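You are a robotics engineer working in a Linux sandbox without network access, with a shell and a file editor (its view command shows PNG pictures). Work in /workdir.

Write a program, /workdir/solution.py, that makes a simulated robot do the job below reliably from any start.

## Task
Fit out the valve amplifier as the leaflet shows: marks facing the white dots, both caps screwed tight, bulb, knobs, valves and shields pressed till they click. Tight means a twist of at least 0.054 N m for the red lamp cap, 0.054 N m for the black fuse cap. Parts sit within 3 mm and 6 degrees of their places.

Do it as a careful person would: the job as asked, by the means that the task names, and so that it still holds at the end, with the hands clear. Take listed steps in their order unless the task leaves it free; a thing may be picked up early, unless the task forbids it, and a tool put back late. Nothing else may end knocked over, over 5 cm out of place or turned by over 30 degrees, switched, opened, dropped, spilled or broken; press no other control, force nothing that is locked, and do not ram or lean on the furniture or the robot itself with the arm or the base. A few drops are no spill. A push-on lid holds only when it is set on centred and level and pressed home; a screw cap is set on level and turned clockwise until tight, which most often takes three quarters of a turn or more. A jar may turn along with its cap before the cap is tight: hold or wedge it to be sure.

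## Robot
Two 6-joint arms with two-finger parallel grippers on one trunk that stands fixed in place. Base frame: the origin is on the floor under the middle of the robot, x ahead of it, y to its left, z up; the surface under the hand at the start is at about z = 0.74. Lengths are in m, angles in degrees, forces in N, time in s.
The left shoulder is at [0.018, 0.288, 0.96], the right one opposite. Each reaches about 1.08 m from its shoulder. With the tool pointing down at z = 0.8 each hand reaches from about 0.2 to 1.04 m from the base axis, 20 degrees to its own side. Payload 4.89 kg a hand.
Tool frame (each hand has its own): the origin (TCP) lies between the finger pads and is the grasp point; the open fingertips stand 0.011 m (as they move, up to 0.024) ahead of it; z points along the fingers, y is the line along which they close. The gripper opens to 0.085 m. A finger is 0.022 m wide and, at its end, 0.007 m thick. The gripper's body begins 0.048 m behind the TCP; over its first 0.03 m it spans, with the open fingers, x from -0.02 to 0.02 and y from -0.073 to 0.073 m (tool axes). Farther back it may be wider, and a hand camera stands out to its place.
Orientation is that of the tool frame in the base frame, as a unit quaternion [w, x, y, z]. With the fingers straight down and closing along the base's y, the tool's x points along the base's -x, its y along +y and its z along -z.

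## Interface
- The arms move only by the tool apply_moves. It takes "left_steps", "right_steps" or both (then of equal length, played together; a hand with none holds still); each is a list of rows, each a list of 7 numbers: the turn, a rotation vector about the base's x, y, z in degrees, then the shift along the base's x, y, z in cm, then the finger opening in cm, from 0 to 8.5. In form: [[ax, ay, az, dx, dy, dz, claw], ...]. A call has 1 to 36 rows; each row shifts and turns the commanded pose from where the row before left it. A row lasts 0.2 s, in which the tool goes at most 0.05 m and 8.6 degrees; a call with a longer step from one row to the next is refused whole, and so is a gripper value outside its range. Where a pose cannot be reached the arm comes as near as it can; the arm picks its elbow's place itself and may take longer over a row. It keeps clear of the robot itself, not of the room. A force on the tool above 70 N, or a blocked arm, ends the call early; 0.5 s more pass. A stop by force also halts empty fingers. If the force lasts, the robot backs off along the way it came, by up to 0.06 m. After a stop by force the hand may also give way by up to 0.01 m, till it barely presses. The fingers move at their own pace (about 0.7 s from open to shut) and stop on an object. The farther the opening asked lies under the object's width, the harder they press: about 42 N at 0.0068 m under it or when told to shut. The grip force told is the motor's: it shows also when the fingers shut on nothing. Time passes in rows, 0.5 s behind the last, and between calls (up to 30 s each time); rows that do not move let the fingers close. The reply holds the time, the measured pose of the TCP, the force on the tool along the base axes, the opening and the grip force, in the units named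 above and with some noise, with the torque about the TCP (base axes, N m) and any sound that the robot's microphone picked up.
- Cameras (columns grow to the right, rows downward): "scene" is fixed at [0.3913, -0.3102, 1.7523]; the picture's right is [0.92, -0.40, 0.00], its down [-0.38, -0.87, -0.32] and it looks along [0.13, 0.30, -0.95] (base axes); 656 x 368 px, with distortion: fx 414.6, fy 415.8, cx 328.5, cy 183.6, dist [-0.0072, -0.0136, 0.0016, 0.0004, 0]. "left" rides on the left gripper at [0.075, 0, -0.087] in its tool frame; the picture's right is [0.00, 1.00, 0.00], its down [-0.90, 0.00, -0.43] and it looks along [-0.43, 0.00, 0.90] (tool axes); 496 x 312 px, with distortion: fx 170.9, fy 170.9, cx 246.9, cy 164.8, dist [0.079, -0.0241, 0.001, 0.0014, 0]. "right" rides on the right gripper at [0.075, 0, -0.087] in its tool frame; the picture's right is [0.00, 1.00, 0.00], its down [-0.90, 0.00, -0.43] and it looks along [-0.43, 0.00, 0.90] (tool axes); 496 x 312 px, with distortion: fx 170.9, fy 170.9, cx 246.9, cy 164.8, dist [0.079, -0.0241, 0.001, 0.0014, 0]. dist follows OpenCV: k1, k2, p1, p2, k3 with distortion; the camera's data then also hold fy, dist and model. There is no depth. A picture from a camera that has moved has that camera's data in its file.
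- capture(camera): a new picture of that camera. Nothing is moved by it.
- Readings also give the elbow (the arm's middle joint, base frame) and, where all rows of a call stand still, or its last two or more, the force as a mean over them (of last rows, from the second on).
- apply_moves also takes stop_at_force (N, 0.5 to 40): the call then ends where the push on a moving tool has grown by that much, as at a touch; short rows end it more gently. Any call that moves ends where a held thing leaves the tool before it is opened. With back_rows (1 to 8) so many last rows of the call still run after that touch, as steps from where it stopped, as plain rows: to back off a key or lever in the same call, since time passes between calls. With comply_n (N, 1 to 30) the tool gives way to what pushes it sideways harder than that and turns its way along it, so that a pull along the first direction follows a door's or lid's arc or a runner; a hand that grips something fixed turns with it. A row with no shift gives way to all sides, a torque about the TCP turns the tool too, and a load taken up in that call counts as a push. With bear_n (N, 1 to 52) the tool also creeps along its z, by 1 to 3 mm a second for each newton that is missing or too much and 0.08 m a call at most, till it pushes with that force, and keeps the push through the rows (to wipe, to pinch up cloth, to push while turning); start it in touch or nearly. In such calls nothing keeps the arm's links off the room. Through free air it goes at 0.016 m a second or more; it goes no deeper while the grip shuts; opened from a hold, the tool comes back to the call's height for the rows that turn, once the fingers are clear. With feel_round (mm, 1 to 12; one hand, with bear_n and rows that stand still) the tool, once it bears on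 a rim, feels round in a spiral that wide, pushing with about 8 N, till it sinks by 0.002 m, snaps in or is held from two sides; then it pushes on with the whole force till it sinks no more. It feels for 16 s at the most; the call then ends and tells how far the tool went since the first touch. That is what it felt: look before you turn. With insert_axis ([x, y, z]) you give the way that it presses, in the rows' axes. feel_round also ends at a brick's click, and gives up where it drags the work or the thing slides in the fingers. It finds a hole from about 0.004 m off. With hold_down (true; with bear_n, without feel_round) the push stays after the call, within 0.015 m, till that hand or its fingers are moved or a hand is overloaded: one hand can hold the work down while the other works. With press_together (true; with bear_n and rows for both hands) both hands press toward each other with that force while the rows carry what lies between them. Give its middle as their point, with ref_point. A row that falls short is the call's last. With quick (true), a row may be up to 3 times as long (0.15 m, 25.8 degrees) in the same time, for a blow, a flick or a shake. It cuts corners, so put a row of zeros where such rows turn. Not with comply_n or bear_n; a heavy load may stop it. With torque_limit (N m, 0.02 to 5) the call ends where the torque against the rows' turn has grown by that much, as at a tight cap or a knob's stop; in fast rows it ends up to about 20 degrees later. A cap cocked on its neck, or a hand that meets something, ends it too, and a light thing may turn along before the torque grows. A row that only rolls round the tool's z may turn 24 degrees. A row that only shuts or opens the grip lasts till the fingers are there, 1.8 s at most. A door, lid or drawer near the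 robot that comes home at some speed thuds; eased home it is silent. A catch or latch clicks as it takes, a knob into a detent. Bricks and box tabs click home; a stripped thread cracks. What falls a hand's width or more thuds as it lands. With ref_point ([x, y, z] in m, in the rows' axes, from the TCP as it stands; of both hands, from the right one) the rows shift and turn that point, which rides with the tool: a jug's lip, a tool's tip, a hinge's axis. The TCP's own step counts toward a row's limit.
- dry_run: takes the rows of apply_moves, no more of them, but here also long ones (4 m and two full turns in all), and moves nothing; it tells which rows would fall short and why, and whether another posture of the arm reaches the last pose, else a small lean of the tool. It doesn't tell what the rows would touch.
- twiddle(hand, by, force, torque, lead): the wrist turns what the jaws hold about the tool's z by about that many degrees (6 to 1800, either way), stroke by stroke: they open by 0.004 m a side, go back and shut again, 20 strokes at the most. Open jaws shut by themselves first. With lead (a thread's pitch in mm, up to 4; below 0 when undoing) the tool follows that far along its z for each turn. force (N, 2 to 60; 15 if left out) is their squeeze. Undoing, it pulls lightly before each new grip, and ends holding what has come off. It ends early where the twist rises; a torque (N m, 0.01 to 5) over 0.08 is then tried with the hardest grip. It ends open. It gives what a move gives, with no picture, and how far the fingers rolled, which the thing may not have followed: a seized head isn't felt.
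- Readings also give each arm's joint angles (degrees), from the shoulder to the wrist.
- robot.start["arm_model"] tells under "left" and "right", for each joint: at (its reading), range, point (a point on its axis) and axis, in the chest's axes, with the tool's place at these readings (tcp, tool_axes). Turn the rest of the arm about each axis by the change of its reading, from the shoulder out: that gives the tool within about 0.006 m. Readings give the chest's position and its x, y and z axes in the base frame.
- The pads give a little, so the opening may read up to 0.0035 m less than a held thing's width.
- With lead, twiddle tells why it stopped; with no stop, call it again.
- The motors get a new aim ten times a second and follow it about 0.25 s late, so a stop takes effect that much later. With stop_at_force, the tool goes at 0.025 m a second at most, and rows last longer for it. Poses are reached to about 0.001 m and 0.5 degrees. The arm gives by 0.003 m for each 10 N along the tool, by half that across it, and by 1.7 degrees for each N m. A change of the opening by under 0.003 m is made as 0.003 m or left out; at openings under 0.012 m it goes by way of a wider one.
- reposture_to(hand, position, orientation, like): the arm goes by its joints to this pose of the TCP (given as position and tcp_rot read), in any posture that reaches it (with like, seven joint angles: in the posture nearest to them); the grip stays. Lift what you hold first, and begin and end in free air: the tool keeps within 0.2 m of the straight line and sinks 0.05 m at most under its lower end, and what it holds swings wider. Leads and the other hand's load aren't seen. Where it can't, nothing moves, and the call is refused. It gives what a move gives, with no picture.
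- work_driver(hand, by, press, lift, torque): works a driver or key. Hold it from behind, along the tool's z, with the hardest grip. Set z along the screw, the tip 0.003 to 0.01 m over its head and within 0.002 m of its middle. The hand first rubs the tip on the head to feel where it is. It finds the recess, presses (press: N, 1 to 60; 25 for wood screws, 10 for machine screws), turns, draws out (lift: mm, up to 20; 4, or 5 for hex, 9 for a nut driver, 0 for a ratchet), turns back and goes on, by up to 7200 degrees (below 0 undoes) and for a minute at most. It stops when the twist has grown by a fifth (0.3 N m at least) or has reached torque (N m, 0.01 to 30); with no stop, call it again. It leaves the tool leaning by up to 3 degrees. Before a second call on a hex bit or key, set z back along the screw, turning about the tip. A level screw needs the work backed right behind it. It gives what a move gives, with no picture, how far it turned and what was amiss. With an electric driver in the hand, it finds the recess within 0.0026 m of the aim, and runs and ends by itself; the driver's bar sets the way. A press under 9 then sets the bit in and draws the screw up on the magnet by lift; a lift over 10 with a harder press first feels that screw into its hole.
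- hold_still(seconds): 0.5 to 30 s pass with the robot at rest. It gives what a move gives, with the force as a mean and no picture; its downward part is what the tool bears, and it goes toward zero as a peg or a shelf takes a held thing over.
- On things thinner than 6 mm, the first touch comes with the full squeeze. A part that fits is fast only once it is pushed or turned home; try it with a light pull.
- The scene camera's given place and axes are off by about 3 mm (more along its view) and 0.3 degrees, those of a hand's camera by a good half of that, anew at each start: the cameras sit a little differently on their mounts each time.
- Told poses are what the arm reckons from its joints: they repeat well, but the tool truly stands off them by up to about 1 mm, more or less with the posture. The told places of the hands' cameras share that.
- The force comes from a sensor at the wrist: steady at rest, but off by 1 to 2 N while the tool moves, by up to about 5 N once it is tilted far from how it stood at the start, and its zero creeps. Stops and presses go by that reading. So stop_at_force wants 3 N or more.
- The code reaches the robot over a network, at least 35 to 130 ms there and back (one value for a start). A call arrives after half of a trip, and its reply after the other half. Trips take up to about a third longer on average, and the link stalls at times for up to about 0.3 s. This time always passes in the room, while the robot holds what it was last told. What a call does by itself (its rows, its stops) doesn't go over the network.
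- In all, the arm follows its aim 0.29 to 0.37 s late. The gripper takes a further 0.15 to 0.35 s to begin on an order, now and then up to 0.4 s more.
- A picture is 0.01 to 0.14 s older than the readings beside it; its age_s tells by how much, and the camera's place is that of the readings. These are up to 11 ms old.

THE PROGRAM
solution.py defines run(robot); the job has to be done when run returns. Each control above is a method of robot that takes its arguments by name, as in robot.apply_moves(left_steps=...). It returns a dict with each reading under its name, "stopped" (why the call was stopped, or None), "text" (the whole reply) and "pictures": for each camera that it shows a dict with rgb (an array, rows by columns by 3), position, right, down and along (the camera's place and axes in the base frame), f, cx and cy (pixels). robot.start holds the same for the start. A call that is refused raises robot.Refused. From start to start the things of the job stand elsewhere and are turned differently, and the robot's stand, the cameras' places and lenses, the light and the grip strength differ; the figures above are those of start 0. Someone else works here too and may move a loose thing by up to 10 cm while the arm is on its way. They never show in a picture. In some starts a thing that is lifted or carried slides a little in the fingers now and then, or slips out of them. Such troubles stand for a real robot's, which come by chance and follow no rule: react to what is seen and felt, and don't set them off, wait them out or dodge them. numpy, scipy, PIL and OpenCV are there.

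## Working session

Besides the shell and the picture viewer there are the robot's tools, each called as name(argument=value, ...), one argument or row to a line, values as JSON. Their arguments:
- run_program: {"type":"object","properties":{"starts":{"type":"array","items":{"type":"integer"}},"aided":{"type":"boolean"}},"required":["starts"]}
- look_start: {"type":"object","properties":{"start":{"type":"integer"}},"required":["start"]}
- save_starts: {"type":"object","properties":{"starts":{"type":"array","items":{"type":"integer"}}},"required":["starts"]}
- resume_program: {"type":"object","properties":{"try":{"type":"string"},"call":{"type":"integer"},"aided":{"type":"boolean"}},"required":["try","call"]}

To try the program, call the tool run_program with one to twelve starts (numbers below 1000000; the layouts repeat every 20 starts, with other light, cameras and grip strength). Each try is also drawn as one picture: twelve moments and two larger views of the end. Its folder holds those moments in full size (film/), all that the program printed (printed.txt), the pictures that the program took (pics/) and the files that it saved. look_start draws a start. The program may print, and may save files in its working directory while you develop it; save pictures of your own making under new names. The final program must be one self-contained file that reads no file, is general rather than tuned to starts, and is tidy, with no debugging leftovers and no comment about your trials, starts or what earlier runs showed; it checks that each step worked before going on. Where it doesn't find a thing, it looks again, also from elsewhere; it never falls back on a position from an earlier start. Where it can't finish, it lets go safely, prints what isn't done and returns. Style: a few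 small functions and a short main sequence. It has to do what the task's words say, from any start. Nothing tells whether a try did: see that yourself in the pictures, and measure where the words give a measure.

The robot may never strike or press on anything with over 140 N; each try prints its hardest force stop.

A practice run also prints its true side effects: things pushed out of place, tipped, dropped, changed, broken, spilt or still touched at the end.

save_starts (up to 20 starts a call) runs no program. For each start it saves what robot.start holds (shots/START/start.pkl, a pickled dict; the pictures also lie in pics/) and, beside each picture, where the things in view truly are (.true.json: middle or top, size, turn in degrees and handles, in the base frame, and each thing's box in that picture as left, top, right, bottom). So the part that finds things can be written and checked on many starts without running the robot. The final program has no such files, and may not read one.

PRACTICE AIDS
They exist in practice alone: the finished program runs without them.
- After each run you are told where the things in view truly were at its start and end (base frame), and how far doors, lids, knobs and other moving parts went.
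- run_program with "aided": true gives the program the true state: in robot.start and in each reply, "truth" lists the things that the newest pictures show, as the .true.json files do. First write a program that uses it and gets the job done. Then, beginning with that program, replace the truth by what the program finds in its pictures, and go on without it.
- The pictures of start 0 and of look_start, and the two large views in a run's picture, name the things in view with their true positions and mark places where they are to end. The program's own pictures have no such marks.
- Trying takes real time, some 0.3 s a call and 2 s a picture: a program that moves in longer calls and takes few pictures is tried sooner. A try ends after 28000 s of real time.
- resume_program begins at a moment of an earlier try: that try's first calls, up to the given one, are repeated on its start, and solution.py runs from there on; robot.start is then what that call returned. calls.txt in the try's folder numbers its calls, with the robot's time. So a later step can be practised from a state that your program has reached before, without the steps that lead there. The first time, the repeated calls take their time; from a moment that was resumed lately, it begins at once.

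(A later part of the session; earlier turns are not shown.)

```bash
cd /workdir && cat src/3_bench.py src/4_find.py
```

```text
# ---------------------------------------------------------------- maps of the bench

CELL = 0.002
ORIGIN = np.array([0.0, -0.9])
CELLS = (650, 900)
PLACES = ORIGIN + CELL * grid(*map(np.arange, CELLS))


def cell(points):
    """Row and column of points in a map of the bench."""
    index = np.rint((points[..., :2] - ORIGIN) / CELL).astype(int)
    return index[..., 0].clip(0, CELLS[0] - 1), index[..., 1].clip(0, CELLS[1] - 1)


def window(centre, reach):
    return tuple(map(slice, cell(centre - reach), cell(centre + reach)))


def halved(area):
    """The places of a window at half the cells' size."""
    return grid(*[(start + CELL * (np.arange(2 * span.start, 2 * span.stop) - 0.5) / 2)
                  for start, span in zip(ORIGIN, area)])


def footprint(solids):
    mask = np.zeros(CELLS, np.uint8)
    for points in solids:
        cv2.fillConvexPoly(mask, cv2.convexHull(np.stack(cell(points)[::-1], -1).astype(np.int32)), 1)
    return mask


def at_height(places, z):
    return np.concatenate([places, np.full_like(places[..., :1], z)], -1)


def tones_of(view, table):
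    """A picture's brightness, redness and blueness against those of the mat on the table, as logarithms."""
    tone, area = np.log(view.rgb + 12) @ np.float32([[0.33, 1, 0], [0.34, -1, -1], [0.33, 0, 1]]), window(view.at, 0.25)
    below, free = view.sample(at_height(PLACES[area], TABLE), tone, view.free)
    tone, mat = tone - np.median(below[(free * table[area] > 0.99) & (np.abs(below[..., 1:]).max(-1) < 0.25)], 0), 0
    for spread in (0.3, 0.2, 0.12):
        weight = view.free * np.exp(-0.5 * (((tone - mat) / np.float32([spread, 0.06, 0.06])) ** 2).sum(-1))
        sums = cv2.resize(np.dstack([tone * weight[..., None], weight]), None, fx=0.25, fy=0.25,
                          interpolation=cv2.INTER_AREA)
        sums = cv2.GaussianBlur(sums, (0, 0), 1.2 / (view.at[2] - TABLE))
        mat = cv2.resize(sums[..., :3] / (sums[..., 3:] + 0.005), tone.shape[1::-1])
    return tone - mat


class Plan:
    """The table as seen from above, in tones, pieced together from views."""

    def __init__(self):
        self.tones = np.zeros((*CELLS, 4), np.float32)
        self.weights = np.full(CELLS, 1e-4, np.float32)

    def add(self, views, table):
        """Each view counts most straight below its camera, and there replaces what was seen before."""
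        self.weights = np.minimum(self.weights, 0.02)
        for view in views:
            height = view.at[2] - TABLE
            area = window(view.at, 0.9 * height)
            tone, free = view.sample(at_height(halved(area), TABLE + 0.012), tones_of(view, table), view.free)
            plain = cv2.morphologyEx(tone[..., 0], cv2.MORPH_OPEN, disc(3))
            glints = cv2.GaussianBlur(np.minimum(tone[..., 0] - plain, 0.3), (0, 0), 1.5)
            tone, free = (cv2.resize(image, None, fx=0.5, fy=0.5, interpolation=cv2.INTER_AREA)
                          for image in (np.dstack([plain, tone[..., 1:], glints]), free))
            weight = (free > 0.99) * np.exp(-((PLACES[area] - view.at[:2]) ** 2).sum(-1) / (0.3 * height) ** 2)
            self.weights[area] += weight
            self.tones[area] += (tone - self.tones[area]) * (weight / self.weights[area])[..., None]

    def wipe(self, part):
        self.tones[cv2.dilate(footprint(part.solids()), disc(2)) > 0] = 0

    def wood(self):
        tan = (np.abs(self.tones[..., 1] - 0.21) < 0.1) & (np.abs(self.tones[..., 2] + 0.33) < 0.15)
        return cv2.morphologyEx(tan.astype(np.uint8), cv2.MORPH_OPEN, disc(2))

    def pieces(self, length, width):
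        """The middle and heading of the wooden things of a size."""
        for outline in cv2.findContours(self.wood(), cv2.RETR_EXTERNAL, cv2.CHAIN_APPROX_NONE)[0]:
            middle, sides, angle = cv2.minAreaRect(np.ascontiguousarray(outline[..., ::-1]))
            if np.abs(CELL * np.sort(sides) - [width, length]).max() < 0.18 * length:
                yield ORIGIN + CELL * np.array(middle), angle + 90 * (sides[1] > sides[0])

    def grey(self, darkest):
        light, colour = self.tones[..., 0], np.abs(self.tones[..., 1:3]).max(-1)
        return ((colour < 0.09) & (darkest < light) & (light < 0.2) & (self.weights > 3e-4)).astype(np.uint8)

    def mat(self):
        """The mat, with the gaps closed that things on it make."""
        bare = cv2.morphologyEx(self.grey(-0.2) * (self.tones[..., 3] < 0.03), cv2.MORPH_OPEN, disc(4))
        _, labels, stats, _ = cv2.connectedComponentsWithStats(bare)
        bare = np.isin(labels, 1 + np.flatnonzero(stats[1:, cv2.CC_STAT_AREA] > 0.008 / CELL ** 2))
        return cv2.morphologyEx(bare.astype(np.uint8), cv2.MORPH_CLOSE, np.ones((75, 75), np.uint8))

    def search(self, kinds, centre, reach):
        """What may be parts at rest on the mat, near a point."""
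        tones = self.tones * (1 - cv2.dilate(self.wood(), disc(1)))[..., None]
        area = window(centre, reach + 0.05)
        places = PLACES[area]
        wanted = cv2.dilate(self.mat(), disc(8))[area] * (np.linalg.norm(places - centre[:2], axis=-1) < reach)
        found = []
        for kind in dict.fromkeys(kinds):
            fits, headings = match(tones[area], kind, np.arange(0, 360, 12), CELL)
            fits *= wanted
            for _ in range(kinds.count(kind) + 3):
                best = peak(fits)
                if fits[best] > 0.5:
                    found.append(refine(tones, kind, places[best], headings[best]))
                    fits[np.linalg.norm(places - places[best], axis=-1) < 1.5 * kind.radius] = 0
        return found


def refine(tones, kind, place, angle):
    """A roughly placed part's exact place and heading, tried both ways round."""
    area = window(place, kind.length / 2 + 0.018)
    places, tones = halved(area), cv2.resize(tones[area], None, fx=2, fy=2, interpolation=cv2.INTER_CUBIC)
    fits, headings = match(tones, kind, np.add.outer([0, 180], angle + np.arange(-9, 10, 2)).ravel() % 360, CELL / 2)
    fits *= np.linalg.norm(places - place, axis=-1) < 0.007
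    weights = (fits - fits.max() + 0.015).clip(0) * (np.abs(wrap(headings - headings[peak(fits)])) < 90)
    middle = np.tensordot(weights, places) / weights.sum()
    return Part(kind, at_height(middle, TABLE + kind.height), headings[peak(fits)], kind.pitch, fits.max())


class Obstacles:
    """A height map, grown by the room that the gripper and the arm want round them."""

    def __init__(self, heights, margin):
        self.near = cv2.dilate(heights, disc(margin / CELL))
        ball = 0.065 ** 2 - ((4 * CELL * grid(*[np.arange(-8, 9)] * 2)) ** 2).sum(-1)
        coarse = cv2.dilate(heights, disc(2))[2::4, 2::4]
        coarse = grey_dilation(coarse, footprint=ball > 0, structure=np.sqrt(ball.clip(0)))
        self.far = cv2.resize(coarse, CELLS[::-1])

    def room(self, arm, poses, opening, load=()):
        """For each of an array of poses, how far the tool could sink; NaN where it is out of reach."""
        boxes = [*gripper_boxes(round(opening, 3)), *load]
        margins = np.concatenate([np.full(len(box), 0 if i < 4 else 0.005) for i, box in enumerate(boxes)])
        points = poses.at[:, None] + np.concatenate(boxes) @ poses.axes.transpose(0, 2, 1)
        links, in_reach = arm.links(poses)
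        room = np.minimum((points[..., 2] - self.near[cell(points)] - margins).min(1),
                          (links[..., 2] - self.far[cell(links)]).min(1))
        return np.where(in_reach, room, np.nan)

    def free(self, arm, poses, opening):
        """Those of a list of poses that an arm can take."""
        room = self.room(arm, Pose(*map(np.array, zip(*poses))), opening)
        return [pose for pose, free in zip(poses, room >= 0) if free]


# ---------------------------------------------------------------- the bench

class Frame(NamedTuple):
    """The place of the amplifier, or of the middle of the leaflet's foot."""
    x: float
    y: float
    yaw: float

    def point(self, u, v, z=DECK):
        u, v, z = (np.asarray(value)[..., None] for value in (u, v, z))
        return [self.x, self.y, 0] + u * level(self.yaw) + v * level(self.yaw + 90) + z * UP

    def box(self, *spans):
        return self.point(*grid(*[np.linspace(*span, 5) for span in spans]).reshape(-1, 3).T)

    def map(self):
        """u and v of each cell of the bench."""
        return [(PLACES - self[:2]) @ level(self.yaw + turn)[:2] for turn in (0, 90)]


class Bench:
    """What is known of the things on the table, and the arms' ways among them."""

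    def __init__(self, robot):
        self.arms = [Arm(robot, "left"), Arm(robot, "right")]
        self.amp = self.leaflet = None
        self.plan = Plan()
        self.clutter = np.full(CELLS, TABLE + 0.12, np.float32)
        self.table = None
        self.candidates, self.parts, self.loaded = [], [], []
        self.watched = self.laid = None

    def solids(self, without=None):
        """The amplifier and what stands on it, but for one seat."""
        amp = self.amp
        solids = [amp.box((-0.087, 0.095), (-0.151, 0.151), (TABLE, DECK)),
                  amp.box((0.037, 0.088), (-0.128, -0.046), (DECK, DECK + 0.064)),
                  amp.box((0.04, 0.088), (-0.016, 0.109), (DECK, DECK + 0.053))]
        for seat in SEATS:
            top = seat.inside + seat.kind.length if seat in self.loaded else min(seat.clear, DECK + 0.019)
            if not (without and (seat.u, seat.v) == (without.u, without.v)):
                ring = seat.kind.width / 2 * level(np.arange(0, 360, 30))
                solids.append(np.concatenate([amp.point(seat.u, seat.v, z) + ring for z in (DECK, top)]))
        return solids

    def heights(self, part=None, seat=None):
        """The height of everything, but for a part and a seat."""
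        heights = self.clutter.copy()
        heights[:round(0.22 / CELL)] = 0.82
        others = self.parts + [other for other in self.candidates if other.in_wood]
        loose = [solid for other in others if other is not part for solid in other.solids()]
        for solid in loose + (self.solids(seat) if self.amp else []):
            np.maximum(heights, footprint([solid]) * np.float32(solid[:, 2].max()), out=heights)
        return heights

    def wanted(self):
        return [seat.kind for seat in SEATS if seat not in self.loaded]

    def take_in(self, views, centre, reach):
        """Brings the list of loose parts and the clutter up to date round a point."""
        leaflet = self.leaflet.box((0, 0.15), (-0.21, 0.21), (TABLE, TABLE))
        leaflet = np.concatenate([leaflet, leaflet + 1.9 * np.outer((leaflet - leaflet[0]) @ level(self.leaflet.yaw), UP)])
        for view in views:
            view.hide([leaflet, *self.solids()])
        self.plan.add(views, footprint([self.amp.box((-0.22, 0.2), (-0.32, 0.4), (0, 0))]))
        kept = [part for part in self.candidates if part.distance(centre) > reach - 0.005 or part.in_wood]
        kinds = [kind for kind in self.wanted() if kind is not FUSE or not any(p.kind is FUSE and p.in_wood for p in kept)]
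        self.candidates = kept + self.plan.search(kinds, centre, reach)
        self.parts = assign(self.candidates, self.wanted())
        self.map_clutter()

    def map_clutter(self):
        """What is neither mat nor part is taken as a finger high. Behind stand the sloping leaflets and the wall."""
        mat, (u, v), (behind, along) = self.plan.mat(), self.amp.map(), self.leaflet.map()
        self.table = footprint([PLACES[mat > 0]])
        resting = footprint(solid for part in self.parts if not part.in_wood for solid in part.solids())
        known = self.plan.grey(-2) * cv2.dilate(mat, disc(8)) | cv2.dilate(resting, disc(1))
        beyond = CELL * cv2.distanceTransform(1 - self.table, cv2.DIST_L2, 3) * (u > -0.2)
        rise = np.maximum(0.021 * self.table, (beyond - 0.04).clip(0, 0.08))
        rise *= cv2.morphologyEx(1 - known, cv2.MORPH_OPEN, disc(3))
        leaflets = np.maximum((behind + 0.004) * (np.abs(along) < 0.218), (u - 0.19) * ((v > 0.39) | (v < -0.55)))
        self.clutter = (TABLE + np.maximum.reduce([rise, 2 * leaflets, u > 0.39])).astype(np.float32)

    def watcher(self, part):
        """The arm for which a part has just been looked at, if it has."""
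        return self.watched[0] if self.watched and part.distance(self.watched[1]) < 0.012 else None

    def remove(self, part):
        self.plan.wipe(part)
        self.candidates = [other for other in self.candidates if not other.overlaps(part)]
        self.parts = [other for other in self.parts if not other.overlaps(part)]
        self.watched = None

    def travel(self, arm, goal):
        """Up, across as low as is safe, and down to a pose, with the other arm out of the way."""
        for other in self.arms:
            if other is not arm and goal is not arm.home and np.linalg.norm(other.pose.at - other.home.at) > 0.02:
                self.travel(other, other.home)
        obstacles, start = Obstacles(self.heights(), 0.01), arm.pose
        load = [arm.held.in_tool(np.concatenate(arm.held.part.solids()))] if arm.held else []
        hub = np.array([0.48, 0.15 * arm.sign, DECK + 0.1])
        for via in ([], [start._replace(at=goal.at)], [goal._replace(at=start.at)],
                    [start._replace(at=hub), goal._replace(at=hub)],
                    [Pose(start.at, start.yaw), Pose(hub, start.yaw), Pose(hub, goal.yaw), Pose(goal.at, goal.yaw)]):
            corners = [start, *via, goal]
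            way = Pose(*map(np.concatenate, zip(*(arm.between(a, b, 0.01) for a, b in zip(corners, corners[1:])))))
            top = np.nanmax(way.at[:, 2] - obstacles.room(arm, way, arm.opening, load)) + 0.01
            if arm.links(way)[1][3:].all() and top < DECK + 0.3:
                break
        if arm.move(*(pose.raised(max(0, min(top, DECK + 0.3) - pose.at[2])) for pose in corners), goal):
            raise Trouble("the arm was stopped on its way")

    def look_from(self, eyes, yaws, arms=None):
        """A picture with the camera at the first of some points that an arm can bring it to."""
        obstacles = Obstacles(self.heights(), 0.012)
        for eye in np.atleast_2d(eyes):
            poses = [Pose(eye, yaw).carrying([0.075, 0, -0.087]) for yaw in yaws]
            for arm in arms or sorted(self.arms, key=lambda arm: np.linalg.norm(arm.base - eye)):
                for pose in obstacles.free(arm, poses, arm.opening):
                    self.travel(arm, pose)
                    return arm.look()
        return None

    def look_down(self, place, arm=None):
        """A picture from close above a place."""
        eyes = [[*place[:2], TABLE + height] for height in (0.17, 0.21, 0.25)]
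        yaws = [0, 45, -45, 90, -90, 135, -135, 180]
        view = (arm and self.look_from(eyes, yaws, [arm])) or self.look_from(eyes, yaws)
        if not view:
            raise Trouble("a place cannot be looked at")
        return view


# ---------------------------------------------------------------- finding the amplifier

def find_panel(view):
    """The amplifier's rough place by its red panel, and how well that matches."""
    best = (-1, None)
    pattern = np.pad(np.ones((19, 100), np.float32) / 1900, 7, constant_values=-1 / 1862)
    for yaw in range(-40, 41, 2):
        frame = Frame(0.6, 0, yaw)
        u, v = np.arange(-0.3, 0.3, 0.003), np.arange(-0.5, 0.5, 0.003)
        rgb, = view.sample(frame.point(u[:, None], v), view.rgb)
        redness = np.clip(rgb @ np.float32([1, -2, 1]) / (rgb.sum(-1) + 30) / 0.15, 0, 1)
        _, score, _, (column, row) = cv2.minMaxLoc(cv2.matchTemplate(redness, pattern, cv2.TM_CCORR))
        if score > best[0]:
            best = (score, Frame(*frame.point(u[row + 16] + 0.0573, v[column + 56] + 0.0015)[:2], yaw))
    return best


def find_dots(view, amp, reach):
    """The white dots near where they are expected, as (number, pixel)."""
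    step, near = 0.0004, 12
    offsets = np.arange(-round(reach / step) - 20, round(reach / step) + 21) * step
    patches, answers = [amp.point(u + offsets[:, None], v + offsets) for u, v in DOTS], []
    for patch in patches:
        rgb, free = view.sample(patch, view.rgb, view.free)
        white = cv2.GaussianBlur(rgb.min(-1), (0, 0), 2.5)
        spot = white - np.max([np.roll(white, way, (0, 1)) + np.roll(white, np.negative(way), (0, 1))
                               for way in ((0, 10), (7, 7), (10, 0), (7, -7))], 0) / 2
        answers.append(np.where(cv2.erode(free, np.ones((25, 25))) > 0.99, spot, 0))
    together = sum(answer.clip(0, 30) for answer in answers)[20:-20, 20:-20]
    row, column = np.add(peak(cv2.GaussianBlur(together, (0, 0), 2)), 20)
    close = np.s_[row - near:row + near + 1, column - near:column + near + 1]
    found = []
    for number, (patch, answer) in enumerate(zip(patches, answers)):
        weight = (answer[close] - 0.6 * answer[close].max()).clip(0)
        if answer[close].max() > 8 and weight[1:-1, 1:-1].sum() > 0.97 * weight.sum():
            found.append((number, view.project(np.tensordot(weight, patch[close]) / weight.sum())))
    return found


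def fit_dots(views, amp, reach, mount=None):
    """The amplifier's place from the dots in some views; given a mount, that is fitted too."""
    dots = [find_dots(view, amp, reach) for view in views]
    if sum(map(len, dots)) < 5 * len(views):
        raise Trouble("the white dots are not seen")

    def errors(x):
        places = Frame(*x[:3]).point(*np.transpose(DOTS))
        for view in views if mount is not None else []:
            view.remount(x[3:])
        gaps = [view.project(places[number]) - pixel for view, found in zip(views, dots) for number, pixel in found]
        return np.concatenate([*gaps, 50 * x[3:]])

    x = least_squares(errors, [*amp, *([] if mount is None else mount)], loss="cauchy", f_scale=0.3, x_scale="jac").x
    return Frame(*x[:3]), x[3:]


def find_amplifier(bench):
    for x, y in ((0.5, 0.03), (0.5, 0.25), (0.5, -0.25), (0.62, 0.1), (0.62, -0.1)):
        view = bench.look_from(np.array([x, y, TABLE + 0.42]), [0])
        score, amp = find_panel(view) if view else (0, None)
        if score > 0.2:
            bench.amp = amp
            return
    raise Trouble("the amplifier is not found")


def calibrate(bench, arm):
    """Finds how an arm's camera sits on it, and where that arm has the amplifier."""
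    amp = bench.amp
    spots = [(-0.08, 0, 0.22, 0), (-0.06, 0.07, 0.2, 0), (-0.06, -0.07, 0.2, 0),
             (-0.03, -0.09, 0.21, 85), (-0.03, 0.09, 0.21, -85)]
    views = [bench.look_from(amp.point(u, v, DECK + z), [amp.yaw + yaw], arms=[arm]) for u, v, z, yaw in spots]
    views = [view for view in views if view]
    amp, _ = fit_dots(views[:1], amp, 0.06)
    for _ in range(3):
        amp, arm.mount = fit_dots(views, amp, 0.006, arm.mount)
    bench.amp = arm.amp = amp


def find_leaflet(views, amp):
    """The leaflet's foot is the long edge from mat to white behind the amplifier."""
    u, v, found = np.arange(0.13, 0.27, 0.002), np.arange(-0.4, 0.4, 0.004), []
    for frame in (amp._replace(yaw=amp.yaw + turn) for turn in range(-8, 9)):
        points = frame.point(u[:, None], v, TABLE)
        light, free = np.stack([view.sample(points, np.log(view.rgb[..., 1] + 12), view.free) for view in views], 1)
        weight = free[:, 4:] * free[:, :-4] * (np.linalg.norm(points[2:-2] - [[[view.at]] for view in views], axis=-1) ** -4)
        edge = ((light[:, 4:] - light[:, :-4]).clip(-0.3, 0.3) * weight).sum(0) / (weight.sum(0) + 1)
        edge = cv2.blur(edge, (105, 3))
        row, column = peak(edge)
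        found.append((edge.max(), Frame(*points[row + 2, column, :2], frame.yaw)))
    return max(found)[1]


# ---------------------------------------------------------------- finding the parts

def standing(kind, place, fit):
    foot = TABLE + (0.005 if kind is FUSE else 0.012)
    return Part(kind, at_height(place, foot + kind.length / 2), 0, 90, fit)


def holes(bench):
    """The fuse and the valves as they would stand in each hole of their block and rack."""
    found = [standing(FUSE, middle + way * level(angle)[:2], 0.65)
             for middle, angle in bench.plan.pieces(0.08, 0.03) for way in (0.02, -0.02)]
    for middle, angle in bench.plan.pieces(0.18, 0.1):
        inward = level(angle + 90)[:2] * np.sign(level(angle + 90)[:2] @ (bench.amp[:2] - middle))
        found += [standing(kind, middle + side * inward + way * level(angle)[:2], 0.65) for way in (-0.06, 0, 0.06)
                  for kind, side in ((SMALL, -0.025), (POWER, 0.025), (RECTIFIER, 0.025))]
    return found


def find_top(view, table, part):
    """A standing part where its top shows as a disc of metal with wood round it, in a list; else an empty list."""
    places, radius = halved(window(part.middle, 0.035)), part.kind.radius
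    tone, = view.sample(at_height(places, part.point(part.kind.length - radius / 2)[2]), tones_of(view, table))
    metal = ((tone[..., 2] + 0.28) / 0.17).clip(0, 1) * ((tone[..., 0] + 0.35) / 0.3).clip(0, 1)
    inner, outer = (disc(size).astype(np.float32) for size in (900 * radius, 1000 * radius + 4))
    top, both = cv2.filter2D(metal, -1, inner), cv2.filter2D(metal, -1, outer)
    fits = top / inner.sum() - (both - top) / (outer.sum() - inner.sum())
    fits *= np.linalg.norm(places - part.middle[:2], axis=-1) < 0.01
    weights = (fits - 0.85 * fits.max()).clip(0)
    return [standing(part.kind, np.tensordot(weights, places) / weights.sum(), 0.95)] if fits.max() > 0.4 else []


def oriented(bench, view, part):
    """A part with the heading that its outline does not tell."""
    laid, backward = bench.laid, False
    if part.kind in KNOBS:
        return part._replace(heading=find_mark(view, part))
    if part.kind is SMALL and part.pitch == 0:
        backward = like_getter(view, part, -1) > like_getter(view, part, 1)
    if laid and part.kind is laid.kind and part.kind in (SHIELD, FUSE_CAP) and part.distance(laid.middle) < 0.05:
        backward = abs(wrap(part.heading - laid.heading)) > 90
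    return part._replace(heading=wrap(part.heading + 180 * backward))


def inspect(bench, part, arm=None):
    """Looks at a part from close above, and puts right what is known of it and its neighbours."""
    view = bench.look_down(part.middle, arm)
    if part.in_wood:
        bench.candidates = [other for other in bench.candidates if other is not part] + find_top(view, bench.table, part)
    bench.take_in([view], part.middle, 0.07)
    bench.watched = arm or view.arm, part.middle
    bench.parts = [oriented(bench, view, other) if bench.watcher(other) else other for other in bench.parts]


def survey(bench, shift=0.0):
    """Looks over the whole table, and closely at what is doubtful."""
    amp, views = bench.amp, []
    for v in np.arange(0.3 + shift, -0.31 - shift, -0.2):
        for u, yaws in ((-0.19, [0]), (-0.03, [0]), (0.14, [0, *(-np.copysign([60, 100, 140], v))])):
            views.append(bench.look_from(amp.point(u + shift / 2, v, TABLE + 0.26), amp.yaw + np.array(yaws)))
    views, seen = [view for view in views if view], []
    bench.candidates, bench.leaflet = [], find_leaflet(views, amp)
    bench.take_in(views, amp.point(0, 0), 0.5)
    bench.candidates += holes(bench)
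    bench.parts = assign(bench.candidates, bench.wanted())
    for _ in range(14):
        for part in bench.parts:
            if part.fit < 0.7 and (part.in_wood or all(part.distance(place) > 0.01 for place in seen)):
                seen.append(part.middle)
                inspect(bench, part)
                break
    bench.candidates = [part for part in bench.candidates if not part.in_wood or part.fit > 0.7]
    bench.parts = assign(bench.candidates, bench.wanted())
```

```bash
cd /workdir && cat src/5_hands.py src/6_job.py
```

```text
# ---------------------------------------------------------------- picking up

class Grasp(NamedTuple):
    """A part as it rests, and the pose in which an arm takes it with fingers that close to a width."""
    arm: Arm
    part: Part
    pose: Pose
    width: float
    opening: float

    def in_tool(self, points):
        return (points - self.pose.at) @ self.pose.axes

    @property
    def foot(self):
        return self.in_tool(self.part.point(0))

    def moved(self, place, angle):
        """The same grasp of the part at rest in another place."""
        part, turn = self.part, angle - self.part.heading
        middle = at_height(place[:2], part.middle[2])
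        at = middle + Rotation.from_euler("z", turn, degrees=True).apply(self.pose.at - part.middle)
        return self._replace(part=part._replace(middle=middle, heading=angle),
                             pose=self.pose._replace(at=at, yaw=self.pose.yaw + turn))


def fingers_at(tips, width, *angles):
    return Pose(tips, *angles).carrying([0, 0, fingertip(width)])


def across(part, length, spare, *angles):
    """Fingers on both sides of a lying part with their lowest corner just over the mat, in a list; an empty one if
    they would not reach well below its middle."""
    kind, aim = part.kind, Pose(part.point(length), *angles)
    down, (along, aside) = aim._replace(tilt=0).axes[:, 2], np.abs(aim.axes[2, :2])
    depth = aim.at[2] - TABLE - 0.0006 - aside * (kind.radius + spare / 2 + 0.008)
    pose = fingers_at(aim.at + (0.011 * along - depth) / down[2] * down, kind.width, *angles)
    return [(pose, kind.width, 2 * kind.radius + spare)] * bool(depth > 0.0023)


def ways_to_fit(part, spare):
    """Poses, widths and openings of the grasps in which a part can be stood on its foot."""
    kind = part.kind
    if part.pitch == 90:
        tips = part.point(kind.hold if kind in KNOBS or kind is FUSE else kind.length - 0.024)
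        for tilt, yaw in product((0, 8, 15, -15, 24), sorted(wrap(part.heading + 22.5 + np.arange(0, 360, 45)), key=abs)):
            yield fingers_at(tips + abs(tilt) / 10000 * UP, kind.width, yaw, tilt), kind.width, kind.width + 0.001 + spare
        return
    for shift, tilt in product([0, -0.004, 0.004] if kind.length > 0.05 else [0], (45, 52, 38)):
        yield from across(part, kind.hold + shift, spare, part.heading, tilt)


def ways_to_shift(part, spare):
    """Poses, widths and openings of the grasps in which a part can be put down elsewhere, the plainest first."""
    kind = part.kind
    if part.pitch == 90:
        yield from [] if part.in_wood else ways_to_fit(part, spare)
        return
    shifts = [0, 0.12, -0.12, 0.24, -0.24] if kind.length > 0.05 else [0]
    ways = product((0, 7, 14, -14, 25, -25), (0, 4, -4, 9, -9, 15, -15, 22, -22), shifts, (0, 180))
    for tilt, lean, shift, turn in sorted(ways, key=lambda way: np.abs(way) @ [1, 2, 50, 0]):
        yield from across(part, kind.length * (0.5 + shift), spare, part.heading + turn, tilt, lean)
    for tilt, aside, turn in product((0, 7, 14), (0, 0.005, -0.005), (90, -90)) if kind.length < 0.06 else ():
        tips = at_height(part.middle[:2], TABLE + 0.001 + tilt / 5000) + aside * level(part.heading + 90)
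        yield fingers_at(tips, kind.length, part.heading + turn, tilt), kind.length, kind.length + spare


def seat_pose(grasp, seat, obstacles):
    """The pose that has a grasped part at home in its seat, or None."""
    amp, part = grasp.arm.amp, grasp.part
    tilt = grasp.pose.tilt + part.pitch - 90
    turns = [grasp.pose.yaw - part.heading] if part.kind in KNOBS else [0, 15, -15, 30, -30, 50, -50]
    poses = [Pose(amp.point(seat.u, seat.v, seat.home), amp.yaw + turn, tilt).carrying(grasp.foot) for turn in turns]
    return next(iter(obstacles.free(grasp.arm, poses, grasp.width + 0.008)), None)


def find_grasp(bench, part, care, seat=None):
    """A grasp with so much spare opening and margin; given a seat, one that reaches it too."""
    spare, margin = care
    around, at_seat = Obstacles(bench.heights(part), margin), seat and Obstacles(bench.heights(part, seat), 0.002)
    watcher = bench.watcher(part)
    for arm in sorted(bench.arms, key=lambda arm: (arm is not watcher, np.linalg.norm(arm.base - part.middle))):
        for way in (ways_to_fit if seat else ways_to_shift)(part, spare):
            grasp = Grasp(arm, part, *way)
            if around.free(arm, [grasp.pose], grasp.opening) and (not seat or seat_pose(grasp, seat, at_seat)):
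                return grasp
    return None


def pick_up(bench, grasp):
    arm, part, pose = grasp[:3]
    arm.opening = grasp.opening
    bench.travel(arm, pose.raised(0.045))
    bench.remove(part)
    arm.settle(pose.raised(0.045))
    if arm.move(pose.raised(0.004), step=0.005, stop_at_force=6):
        raise Trouble(f"the fingers met something on their way to the {part.kind.name}")
    arm.move(pose)
    arm.settle(pose)
    arm.grip(grasp.width - 0.007)
    shift = (arm.pose.at - pose.at) @ pose.axes * [1, 0, 1] @ pose.axes.T
    arm.held = grasp._replace(pose=pose._replace(at=pose.at + shift, tilt=arm.pose.tilt))
    check_hold(arm)
    arm.move(arm.pose.raised(0.03), step=0.01)
    check_hold(arm)


def check_hold(arm):
    kind = arm.held.part.kind
    if not arm.held.width - 0.003 < arm.width < max(arm.held.width, 2 * kind.radius) + 0.003:
        raise Trouble(f"the {kind.name} is not in the fingers")


def let_go(arm, rise=0.04):
    arm.grip(arm.width + 0.008)
    arm.held = None
    arm.move(arm.pose.raised(rise), step=0.015)


def lay_aside(bench, arm):
    """Puts the part in the hand down in the open, turned so that it can be taken up for its seat."""
    held, heights = arm.held, bench.heights()
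    seat = next(seat for seat in SEATS if seat.kind is held.part.kind and seat not in bench.loaded)
    clearance = CELL * cv2.distanceTransform(bench.table * (heights < TABLE + 0.001), cv2.DIST_L2, 3)
    merit = clearance.clip(0, 0.06) - 0.05 * np.linalg.norm(PLACES - bench.amp.point(-0.15, 0)[:2], axis=-1)
    around = Obstacles(heights, 0.006)
    for _ in range(25):
        place = PLACES[peak(merit)]
        merit[np.linalg.norm(PLACES - place, axis=-1) < 0.025] = -1
        for angle in (180, 135, -135, 90, -90, 45, -45):
            laid = held.moved(place, angle)
            if (clearance[cell(laid.part.point(np.linspace(0, laid.part.kind.length, 9)))].min() > laid.part.kind.radius + 0.012
                    and around.free(arm, [laid.pose], held.opening) and find_grasp(bench, laid.part, ROOMY, seat)):
                bench.travel(arm, laid.pose.raised(0.012))
                arm.lower(0.02, 3)
                let_go(arm)
                bench.laid = laid.part
                return inspect(bench, laid.part, arm)
    raise Trouble("there is no room on the mat")


def roll_free(bench, part):
    """Rolls a lying part a little way out from what it lies against, under the shut fingertips."""
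    obstacles, kind = Obstacles(bench.heights(part), 0.002), part.kind
    top = part.point(0.35 * kind.length if kind is POWER else kind.length / 2) + kind.radius * UP
    body = part.point(np.linspace(0, kind.length, 12))
    gaps = CELL * cv2.distanceTransform(bench.table * (bench.heights(part) < TABLE + 0.001), cv2.DIST_L2, 3)
    way = max(level(part.heading + np.array([90, -90])), key=lambda way: gaps[cell(body + (kind.radius + 0.008) * way)].sum())
    poses = [fingers_at(top - 0.006 * way + rise * UP, 0, heading(way) + turn) for rise in (0, 0.002) for turn in (0, 180)]
    for arm in sorted(bench.arms, key=lambda arm: np.linalg.norm(arm.base - top)):
        for pose in obstacles.free(arm, poses, 0):
            arm.opening = 0
            bench.travel(arm, pose.raised(0.008))
            arm.lower(0.014, 3)
            arm.rows([[0, 0, 0, *(0.002 * way)]] * 13 + [np.zeros(6)] * 3, bear_n=3)
            arm.move(arm.pose.raised(0.03), step=0.005)
            return inspect(bench, part._replace(middle=part.middle + 0.013 * way), arm)
    raise Trouble(f"the {kind.name} is out of reach")


ROOMY, CLOSE, TIGHT = (0.014, 0.004), (0.008, 0.002), (0.005, 0)


def choose_grasp(bench, parts, seat):
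    """The best grasp of any of some parts, and whether it leads straight to the seat."""
    for care, direct in ((ROOMY, True), (CLOSE, True), (ROOMY, False), (CLOSE, False), (TIGHT, True), (TIGHT, False)):
        for part in parts:
            grasp = find_grasp(bench, part, care, seat if direct else None)
            if grasp:
                return grasp, direct
    for other in bench.parts:
        if other.kind is not seat.kind and any(other.overlaps(part, 1.5) for part in parts):
            grasp = find_grasp(bench, other, CLOSE)
            if grasp:
                return grasp, False
    return None, False


def fetch(bench, seat):
    """Brings a part for a seat into a hand, shifting it or its neighbours first where it must. Returns that arm."""
    surveys = [0.1, 0.0]
    for _ in range(16):
        parts = [part for part in bench.parts if part.kind is seat.kind and part.fit > 0.55]
        parts.sort(key=lambda part: (not bench.watcher(part), -part.fit))
        if not parts:
            if not surveys:
                break
            survey(bench, surveys.pop())
            continue
        grasp, direct = choose_grasp(bench, parts, seat)
        part = grasp.part if grasp else parts[0]
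        if not bench.watcher(part) or grasp and grasp.arm is not bench.watcher(part):
            inspect(bench, part, grasp and grasp.arm)
        elif not grasp:
            roll_free(bench, part)
        else:
            pick_up(bench, grasp)
            if direct:
                return grasp.arm
            lay_aside(bench, grasp.arm)
    raise Trouble(f"no {seat.kind.name} could be picked up")


# ---------------------------------------------------------------- fitting

def foot_height(arm):
    return (arm.pose.at + arm.axes @ arm.held.foot)[2]


def feel_length(arm, seat, above):
    """Touches a socket's rim with the valve in the hand, to learn how far that reaches out of the fingers."""
    arm.move(above._replace(at=above.at + 0.004 * above.axes[:, 1]))
    touched = arm.lower(0.012)
    error, part = foot_height(arm) - seat.clear, arm.held.part
    arm.move(arm.pose.raised(0.004))
    if not touched or abs(error) > 0.005:
        raise Trouble(f"the {seat.kind.name} has slid in the fingers")
    arm.held = arm.held._replace(part=part._replace(middle=part.middle - error * part.axis))
    return above.raised(error)


def set_in(bench, arm, seat):
    """Lowers the part in the hand into its seat, feeling round for the hole if need be."""
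    home, part = seat_pose(arm.held, seat, Obstacles(bench.heights(seat=seat), 0)), arm.held.part
    if not home:
        raise Trouble(f"the {seat.kind.name} cannot reach its seat")
    above = home.raised(seat.clear - seat.home + 0.005)
    bench.travel(arm, above.raised(0.012))
    check_hold(arm)
    if seat.kind in (SMALL, POWER, RECTIFIER):
        above = feel_length(arm, seat, above)
    arm.move(above)
    arm.settle(above)
    arm.clicked = False
    arm.lower(foot_height(arm) - seat.home + 0.002)
    if seat.kind in (SHIELD, FUSE_CAP) and foot_height(arm) > seat.clear - 0.007:
        arm.held = arm.held._replace(part=part._replace(heading=part.heading + 180))
        raise Trouble(f"the {seat.kind.name} is the wrong way round")
    for options in ({}, {"feel_round": 3}, {"feel_round": 5}):
        if foot_height(arm) > seat.inside and not arm.clicked:
            arm.bear(seat.push, **options)
    check_hold(arm)
    if foot_height(arm) > seat.inside and not arm.clicked:
        raise Trouble(f"the {seat.kind.name} does not go in")
    bench.loaded.append(seat)


def go_over(bench, arm, seat, tips, opening):
    """Brings a hand upright over a seat with its fingertips at a height. Returns the arm that could."""
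    if arm.held:
        let_go(arm)
    obstacles = Obstacles(bench.heights(seat=seat), 0.002)
    for arm in sorted(bench.arms, key=lambda other: other is not arm):
        poses = [fingers_at(arm.amp.point(seat.u, seat.v, tips), opening, arm.amp.yaw + turn) for turn in (0, 45, -45, 90, -90)]
        for pose in obstacles.free(arm, poses, opening):
            arm.opening = opening
            bench.travel(arm, pose.raised(0.03))
            arm.settle(pose.raised(0.03))
            if arm.move(pose, step=0.005, stop_at_force=6):
                raise Trouble(f"the fingers met something over the {seat.kind.name}")
            arm.settle(pose)
            return arm
    raise Trouble(f"the seat of the {seat.kind.name} is out of reach")


def touch_top(bench, arm, seat):
    """Puts shut fingertips on the part in a seat. Returns the arm."""
    top = seat.home + seat.kind.length
    arm = go_over(bench, arm, seat, top + seat.inside - seat.home + 0.005, 0)
    if not arm.lower(arm.tips - top + 0.006):
        bench.loaded.remove(seat)
        raise Trouble(f"the {seat.kind.name} is not in its seat")
    return arm


def check_height(arm, seat):
    proud = arm.tips - seat.home - seat.kind.length
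    arm.move(arm.pose.raised(0.02))
    if proud > 0.0028:
        raise Trouble(f"the {seat.kind.name} stands {1000 * proud:.0f} mm too high")


def check_seated(bench, arm, seat):
    check_height(touch_top(bench, arm, seat), seat)


def press_till_click(arm):
    for force in (15, 22, 30):
        if not arm.clicked:
            arm.bear(force)


def press_home(bench, arm, seat):
    if not arm.clicked:
        arm = touch_top(bench, arm, seat)
        arm.clicked = False
        press_till_click(arm)
        check_height(arm, seat)
    if not arm.clicked:
        raise Trouble(f"the {seat.kind.name} did not click")


def turn_and_press(bench, arm, seat):
    """Turns the knob in the hand on its shaft till its mark faces the dot, and presses it home."""
    for _ in range(3 if arm.held else 0):
        knob = arm.held.part._replace(middle=arm.pose.at + arm.axes @ arm.held.foot + seat.kind.length / 2 * UP)
        turn = wrap(arm.amp.yaw - find_mark(arm.look(), knob))
        if abs(turn) < 1.5:
            break
        arm.rows([[0, 0, turn / 4, 0, 0, 0]] * 4, ref_point=[float(x) for x in knob.middle - arm.pose.at])
    if arm.held:
        press_till_click(arm)
    press_home(bench, arm, seat)


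def screw_tight(bench, arm, seat):
    arm = go_over(bench, arm, seat, seat.home + seat.kind.length - 0.012, seat.kind.width + 0.012)
    for _ in range(3):
        arm.reply = arm.robot.twiddle(hand=arm.side, by=900, force=15, torque=0.07, lead=1)
        tight = "rose to the torque" in arm.reply["text"]
        if tight:
            break
    arm.opening = arm.width
    arm.move(arm.pose.raised(0.03), step=0.01)
    check_seated(bench, arm, seat)
    if not tight:
        raise Trouble(f"the {seat.kind.name} does not come tight")


def find_stripe(view, foot):
    """The heading of the white stripe on a standing valve's base, if it faces the camera; else None."""
    angles = heading(view.at - foot) + np.arange(-80, 81.0)
    points = foot + 0.016 * level(angles) + np.linspace(0.018, 0.035, 12)[:, None, None] * UP
    white = np.median(view.sample(points, np.log(view.rgb.min(-1) + 12))[0], 0)
    ridge = white[16:-16] - np.maximum(white[:-32], white[32:])
    if ridge.max() < 0.3 or not 5 < ridge.argmax() < len(ridge) - 6:
        return None
    return np.average(angles[16:-16], weights=(ridge - 0.5 * ridge.max()).clip(0))


def key_and_press(bench, arm, seat):
    """Turns a valve that stands loosely in its socket till its stripe faces the dot, and presses it home."""
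    kind = seat.kind
    arm = go_over(bench, arm, seat, seat.inside + kind.length - 0.028, kind.width + 0.008)
    start = arm.pose
    for _ in range(7):
        arm.grip(kind.width - 0.007)
        if arm.width < kind.width - 0.004:
            let_go(arm)
            bench.loaded.remove(seat)
            raise Trouble(f"the {kind.name} is not in its socket")
        stripe = find_stripe(arm.look(), at_height(arm.pose.at[:2], seat.inside - 0.002))
        if stripe is not None:
            break
        arm.move(start._replace(yaw=start.yaw + 45))
        arm.grip(kind.width + 0.008)
        arm.move(start._replace(yaw=start.yaw - 45))
        arm.grip(kind.width - 0.007)
        arm.move(start)
    else:
        raise Trouble(f"the stripe of the {kind.name} is not found")
    for _ in range(2):
        keyed = start._replace(yaw=arm.pose.yaw + wrap(arm.amp.yaw + 180 - stripe))
        arm.move(keyed)
        stripe = find_stripe(arm.look(), at_height(arm.pose.at[:2], seat.inside - 0.002)) or arm.amp.yaw + 180
    arm.clicked = False
    press_till_click(arm)
    let_go(arm)
    if not arm.clicked:
        raise Trouble(f"the {kind.name} did not click")


# ---------------------------------------------------------------- the job

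class Seat(NamedTuple):
    """A part's place. Its foot is free above clear, has entered below inside and ends at home."""
    kind: Kind
    u: float
    v: float
    clear: float
    inside: float
    home: float
    push: float
    finish: Callable


def seats(kind, u, vs, heights, push, finish):
    return [Seat(kind, u, v, *(DECK + height / 1000 for height in heights), push, finish) for v in vs]


SEATS = [
    *seats(FUSE, -0.056, [-0.128], (18.2, 12, 0), 5, check_seated),
    *seats(BULB, -0.056, [-0.085], (10.7, 7, 0), 6, press_home),
    *seats(FUSE_CAP, -0.056, [-0.128], (32, 20, 13), 5, screw_tight),
    *seats(LAMP_CAP, -0.056, [-0.085], (27, 9.7, 4.5), 5, screw_tight),
    *seats(CREAM_KNOB, -0.056, [0.126, -0.042], (15, 9, 2.7), 10, turn_and_press),
    *seats(BLACK_KNOB, -0.056, [0.084, 0.042, 0], (15, 9, 2.7), 10, turn_and_press),
    *seats(SMALL, 0, [0.124, 0.078, 0.032], (7, 5, 0.7), 17, press_home),
    *seats(SHIELD, 0, [0.124, 0.078, 0.032], (54, 4.5, 0), 6, press_home),
    *seats(RECTIFIER, 0, [-0.124], (12.2, 9.4, 0), 9, key_and_press),
    *seats(POWER, 0, [-0.071, -0.02], (12.2, 9.4, 0), 9, key_and_press),
]


def recover(bench):
    """Gets the hands empty and clear after a step that went wrong."""
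    for arm in bench.arms:
        if arm.held and arm.width > arm.held.width - 0.003:
            arm.move(arm.pose.raised(0.03), step=0.01)
            lay_aside(bench, arm)
        arm.held = None


def fit(bench, seat):
    """Fits one part, with a few attempts. Tells whether it worked."""
    arm = bench.arms[0]
    for _ in range(5):
        try:
            recover(bench)
            if seat not in bench.loaded:
                arm = fetch(bench, seat)
                set_in(bench, arm, seat)
            seat.finish(bench, arm, seat)
            if arm.held:
                let_go(arm)
            return True
        except (Trouble, arm.robot.Refused) as trouble:
            print(f"{seat.kind.name}: {trouble}")
    return False


def run(robot):
    bench = Bench(robot)
    find_amplifier(bench)
    for arm in bench.arms:
        calibrate(bench, arm)
    survey(bench)
    undone = [seat.kind.name for seat in SEATS if not fit(bench, seat)]
    for arm in bench.arms:
        bench.travel(arm, arm.home)
    print("Not done: " + ", ".join(undone) if undone else "The amplifier is fitted out.")
```

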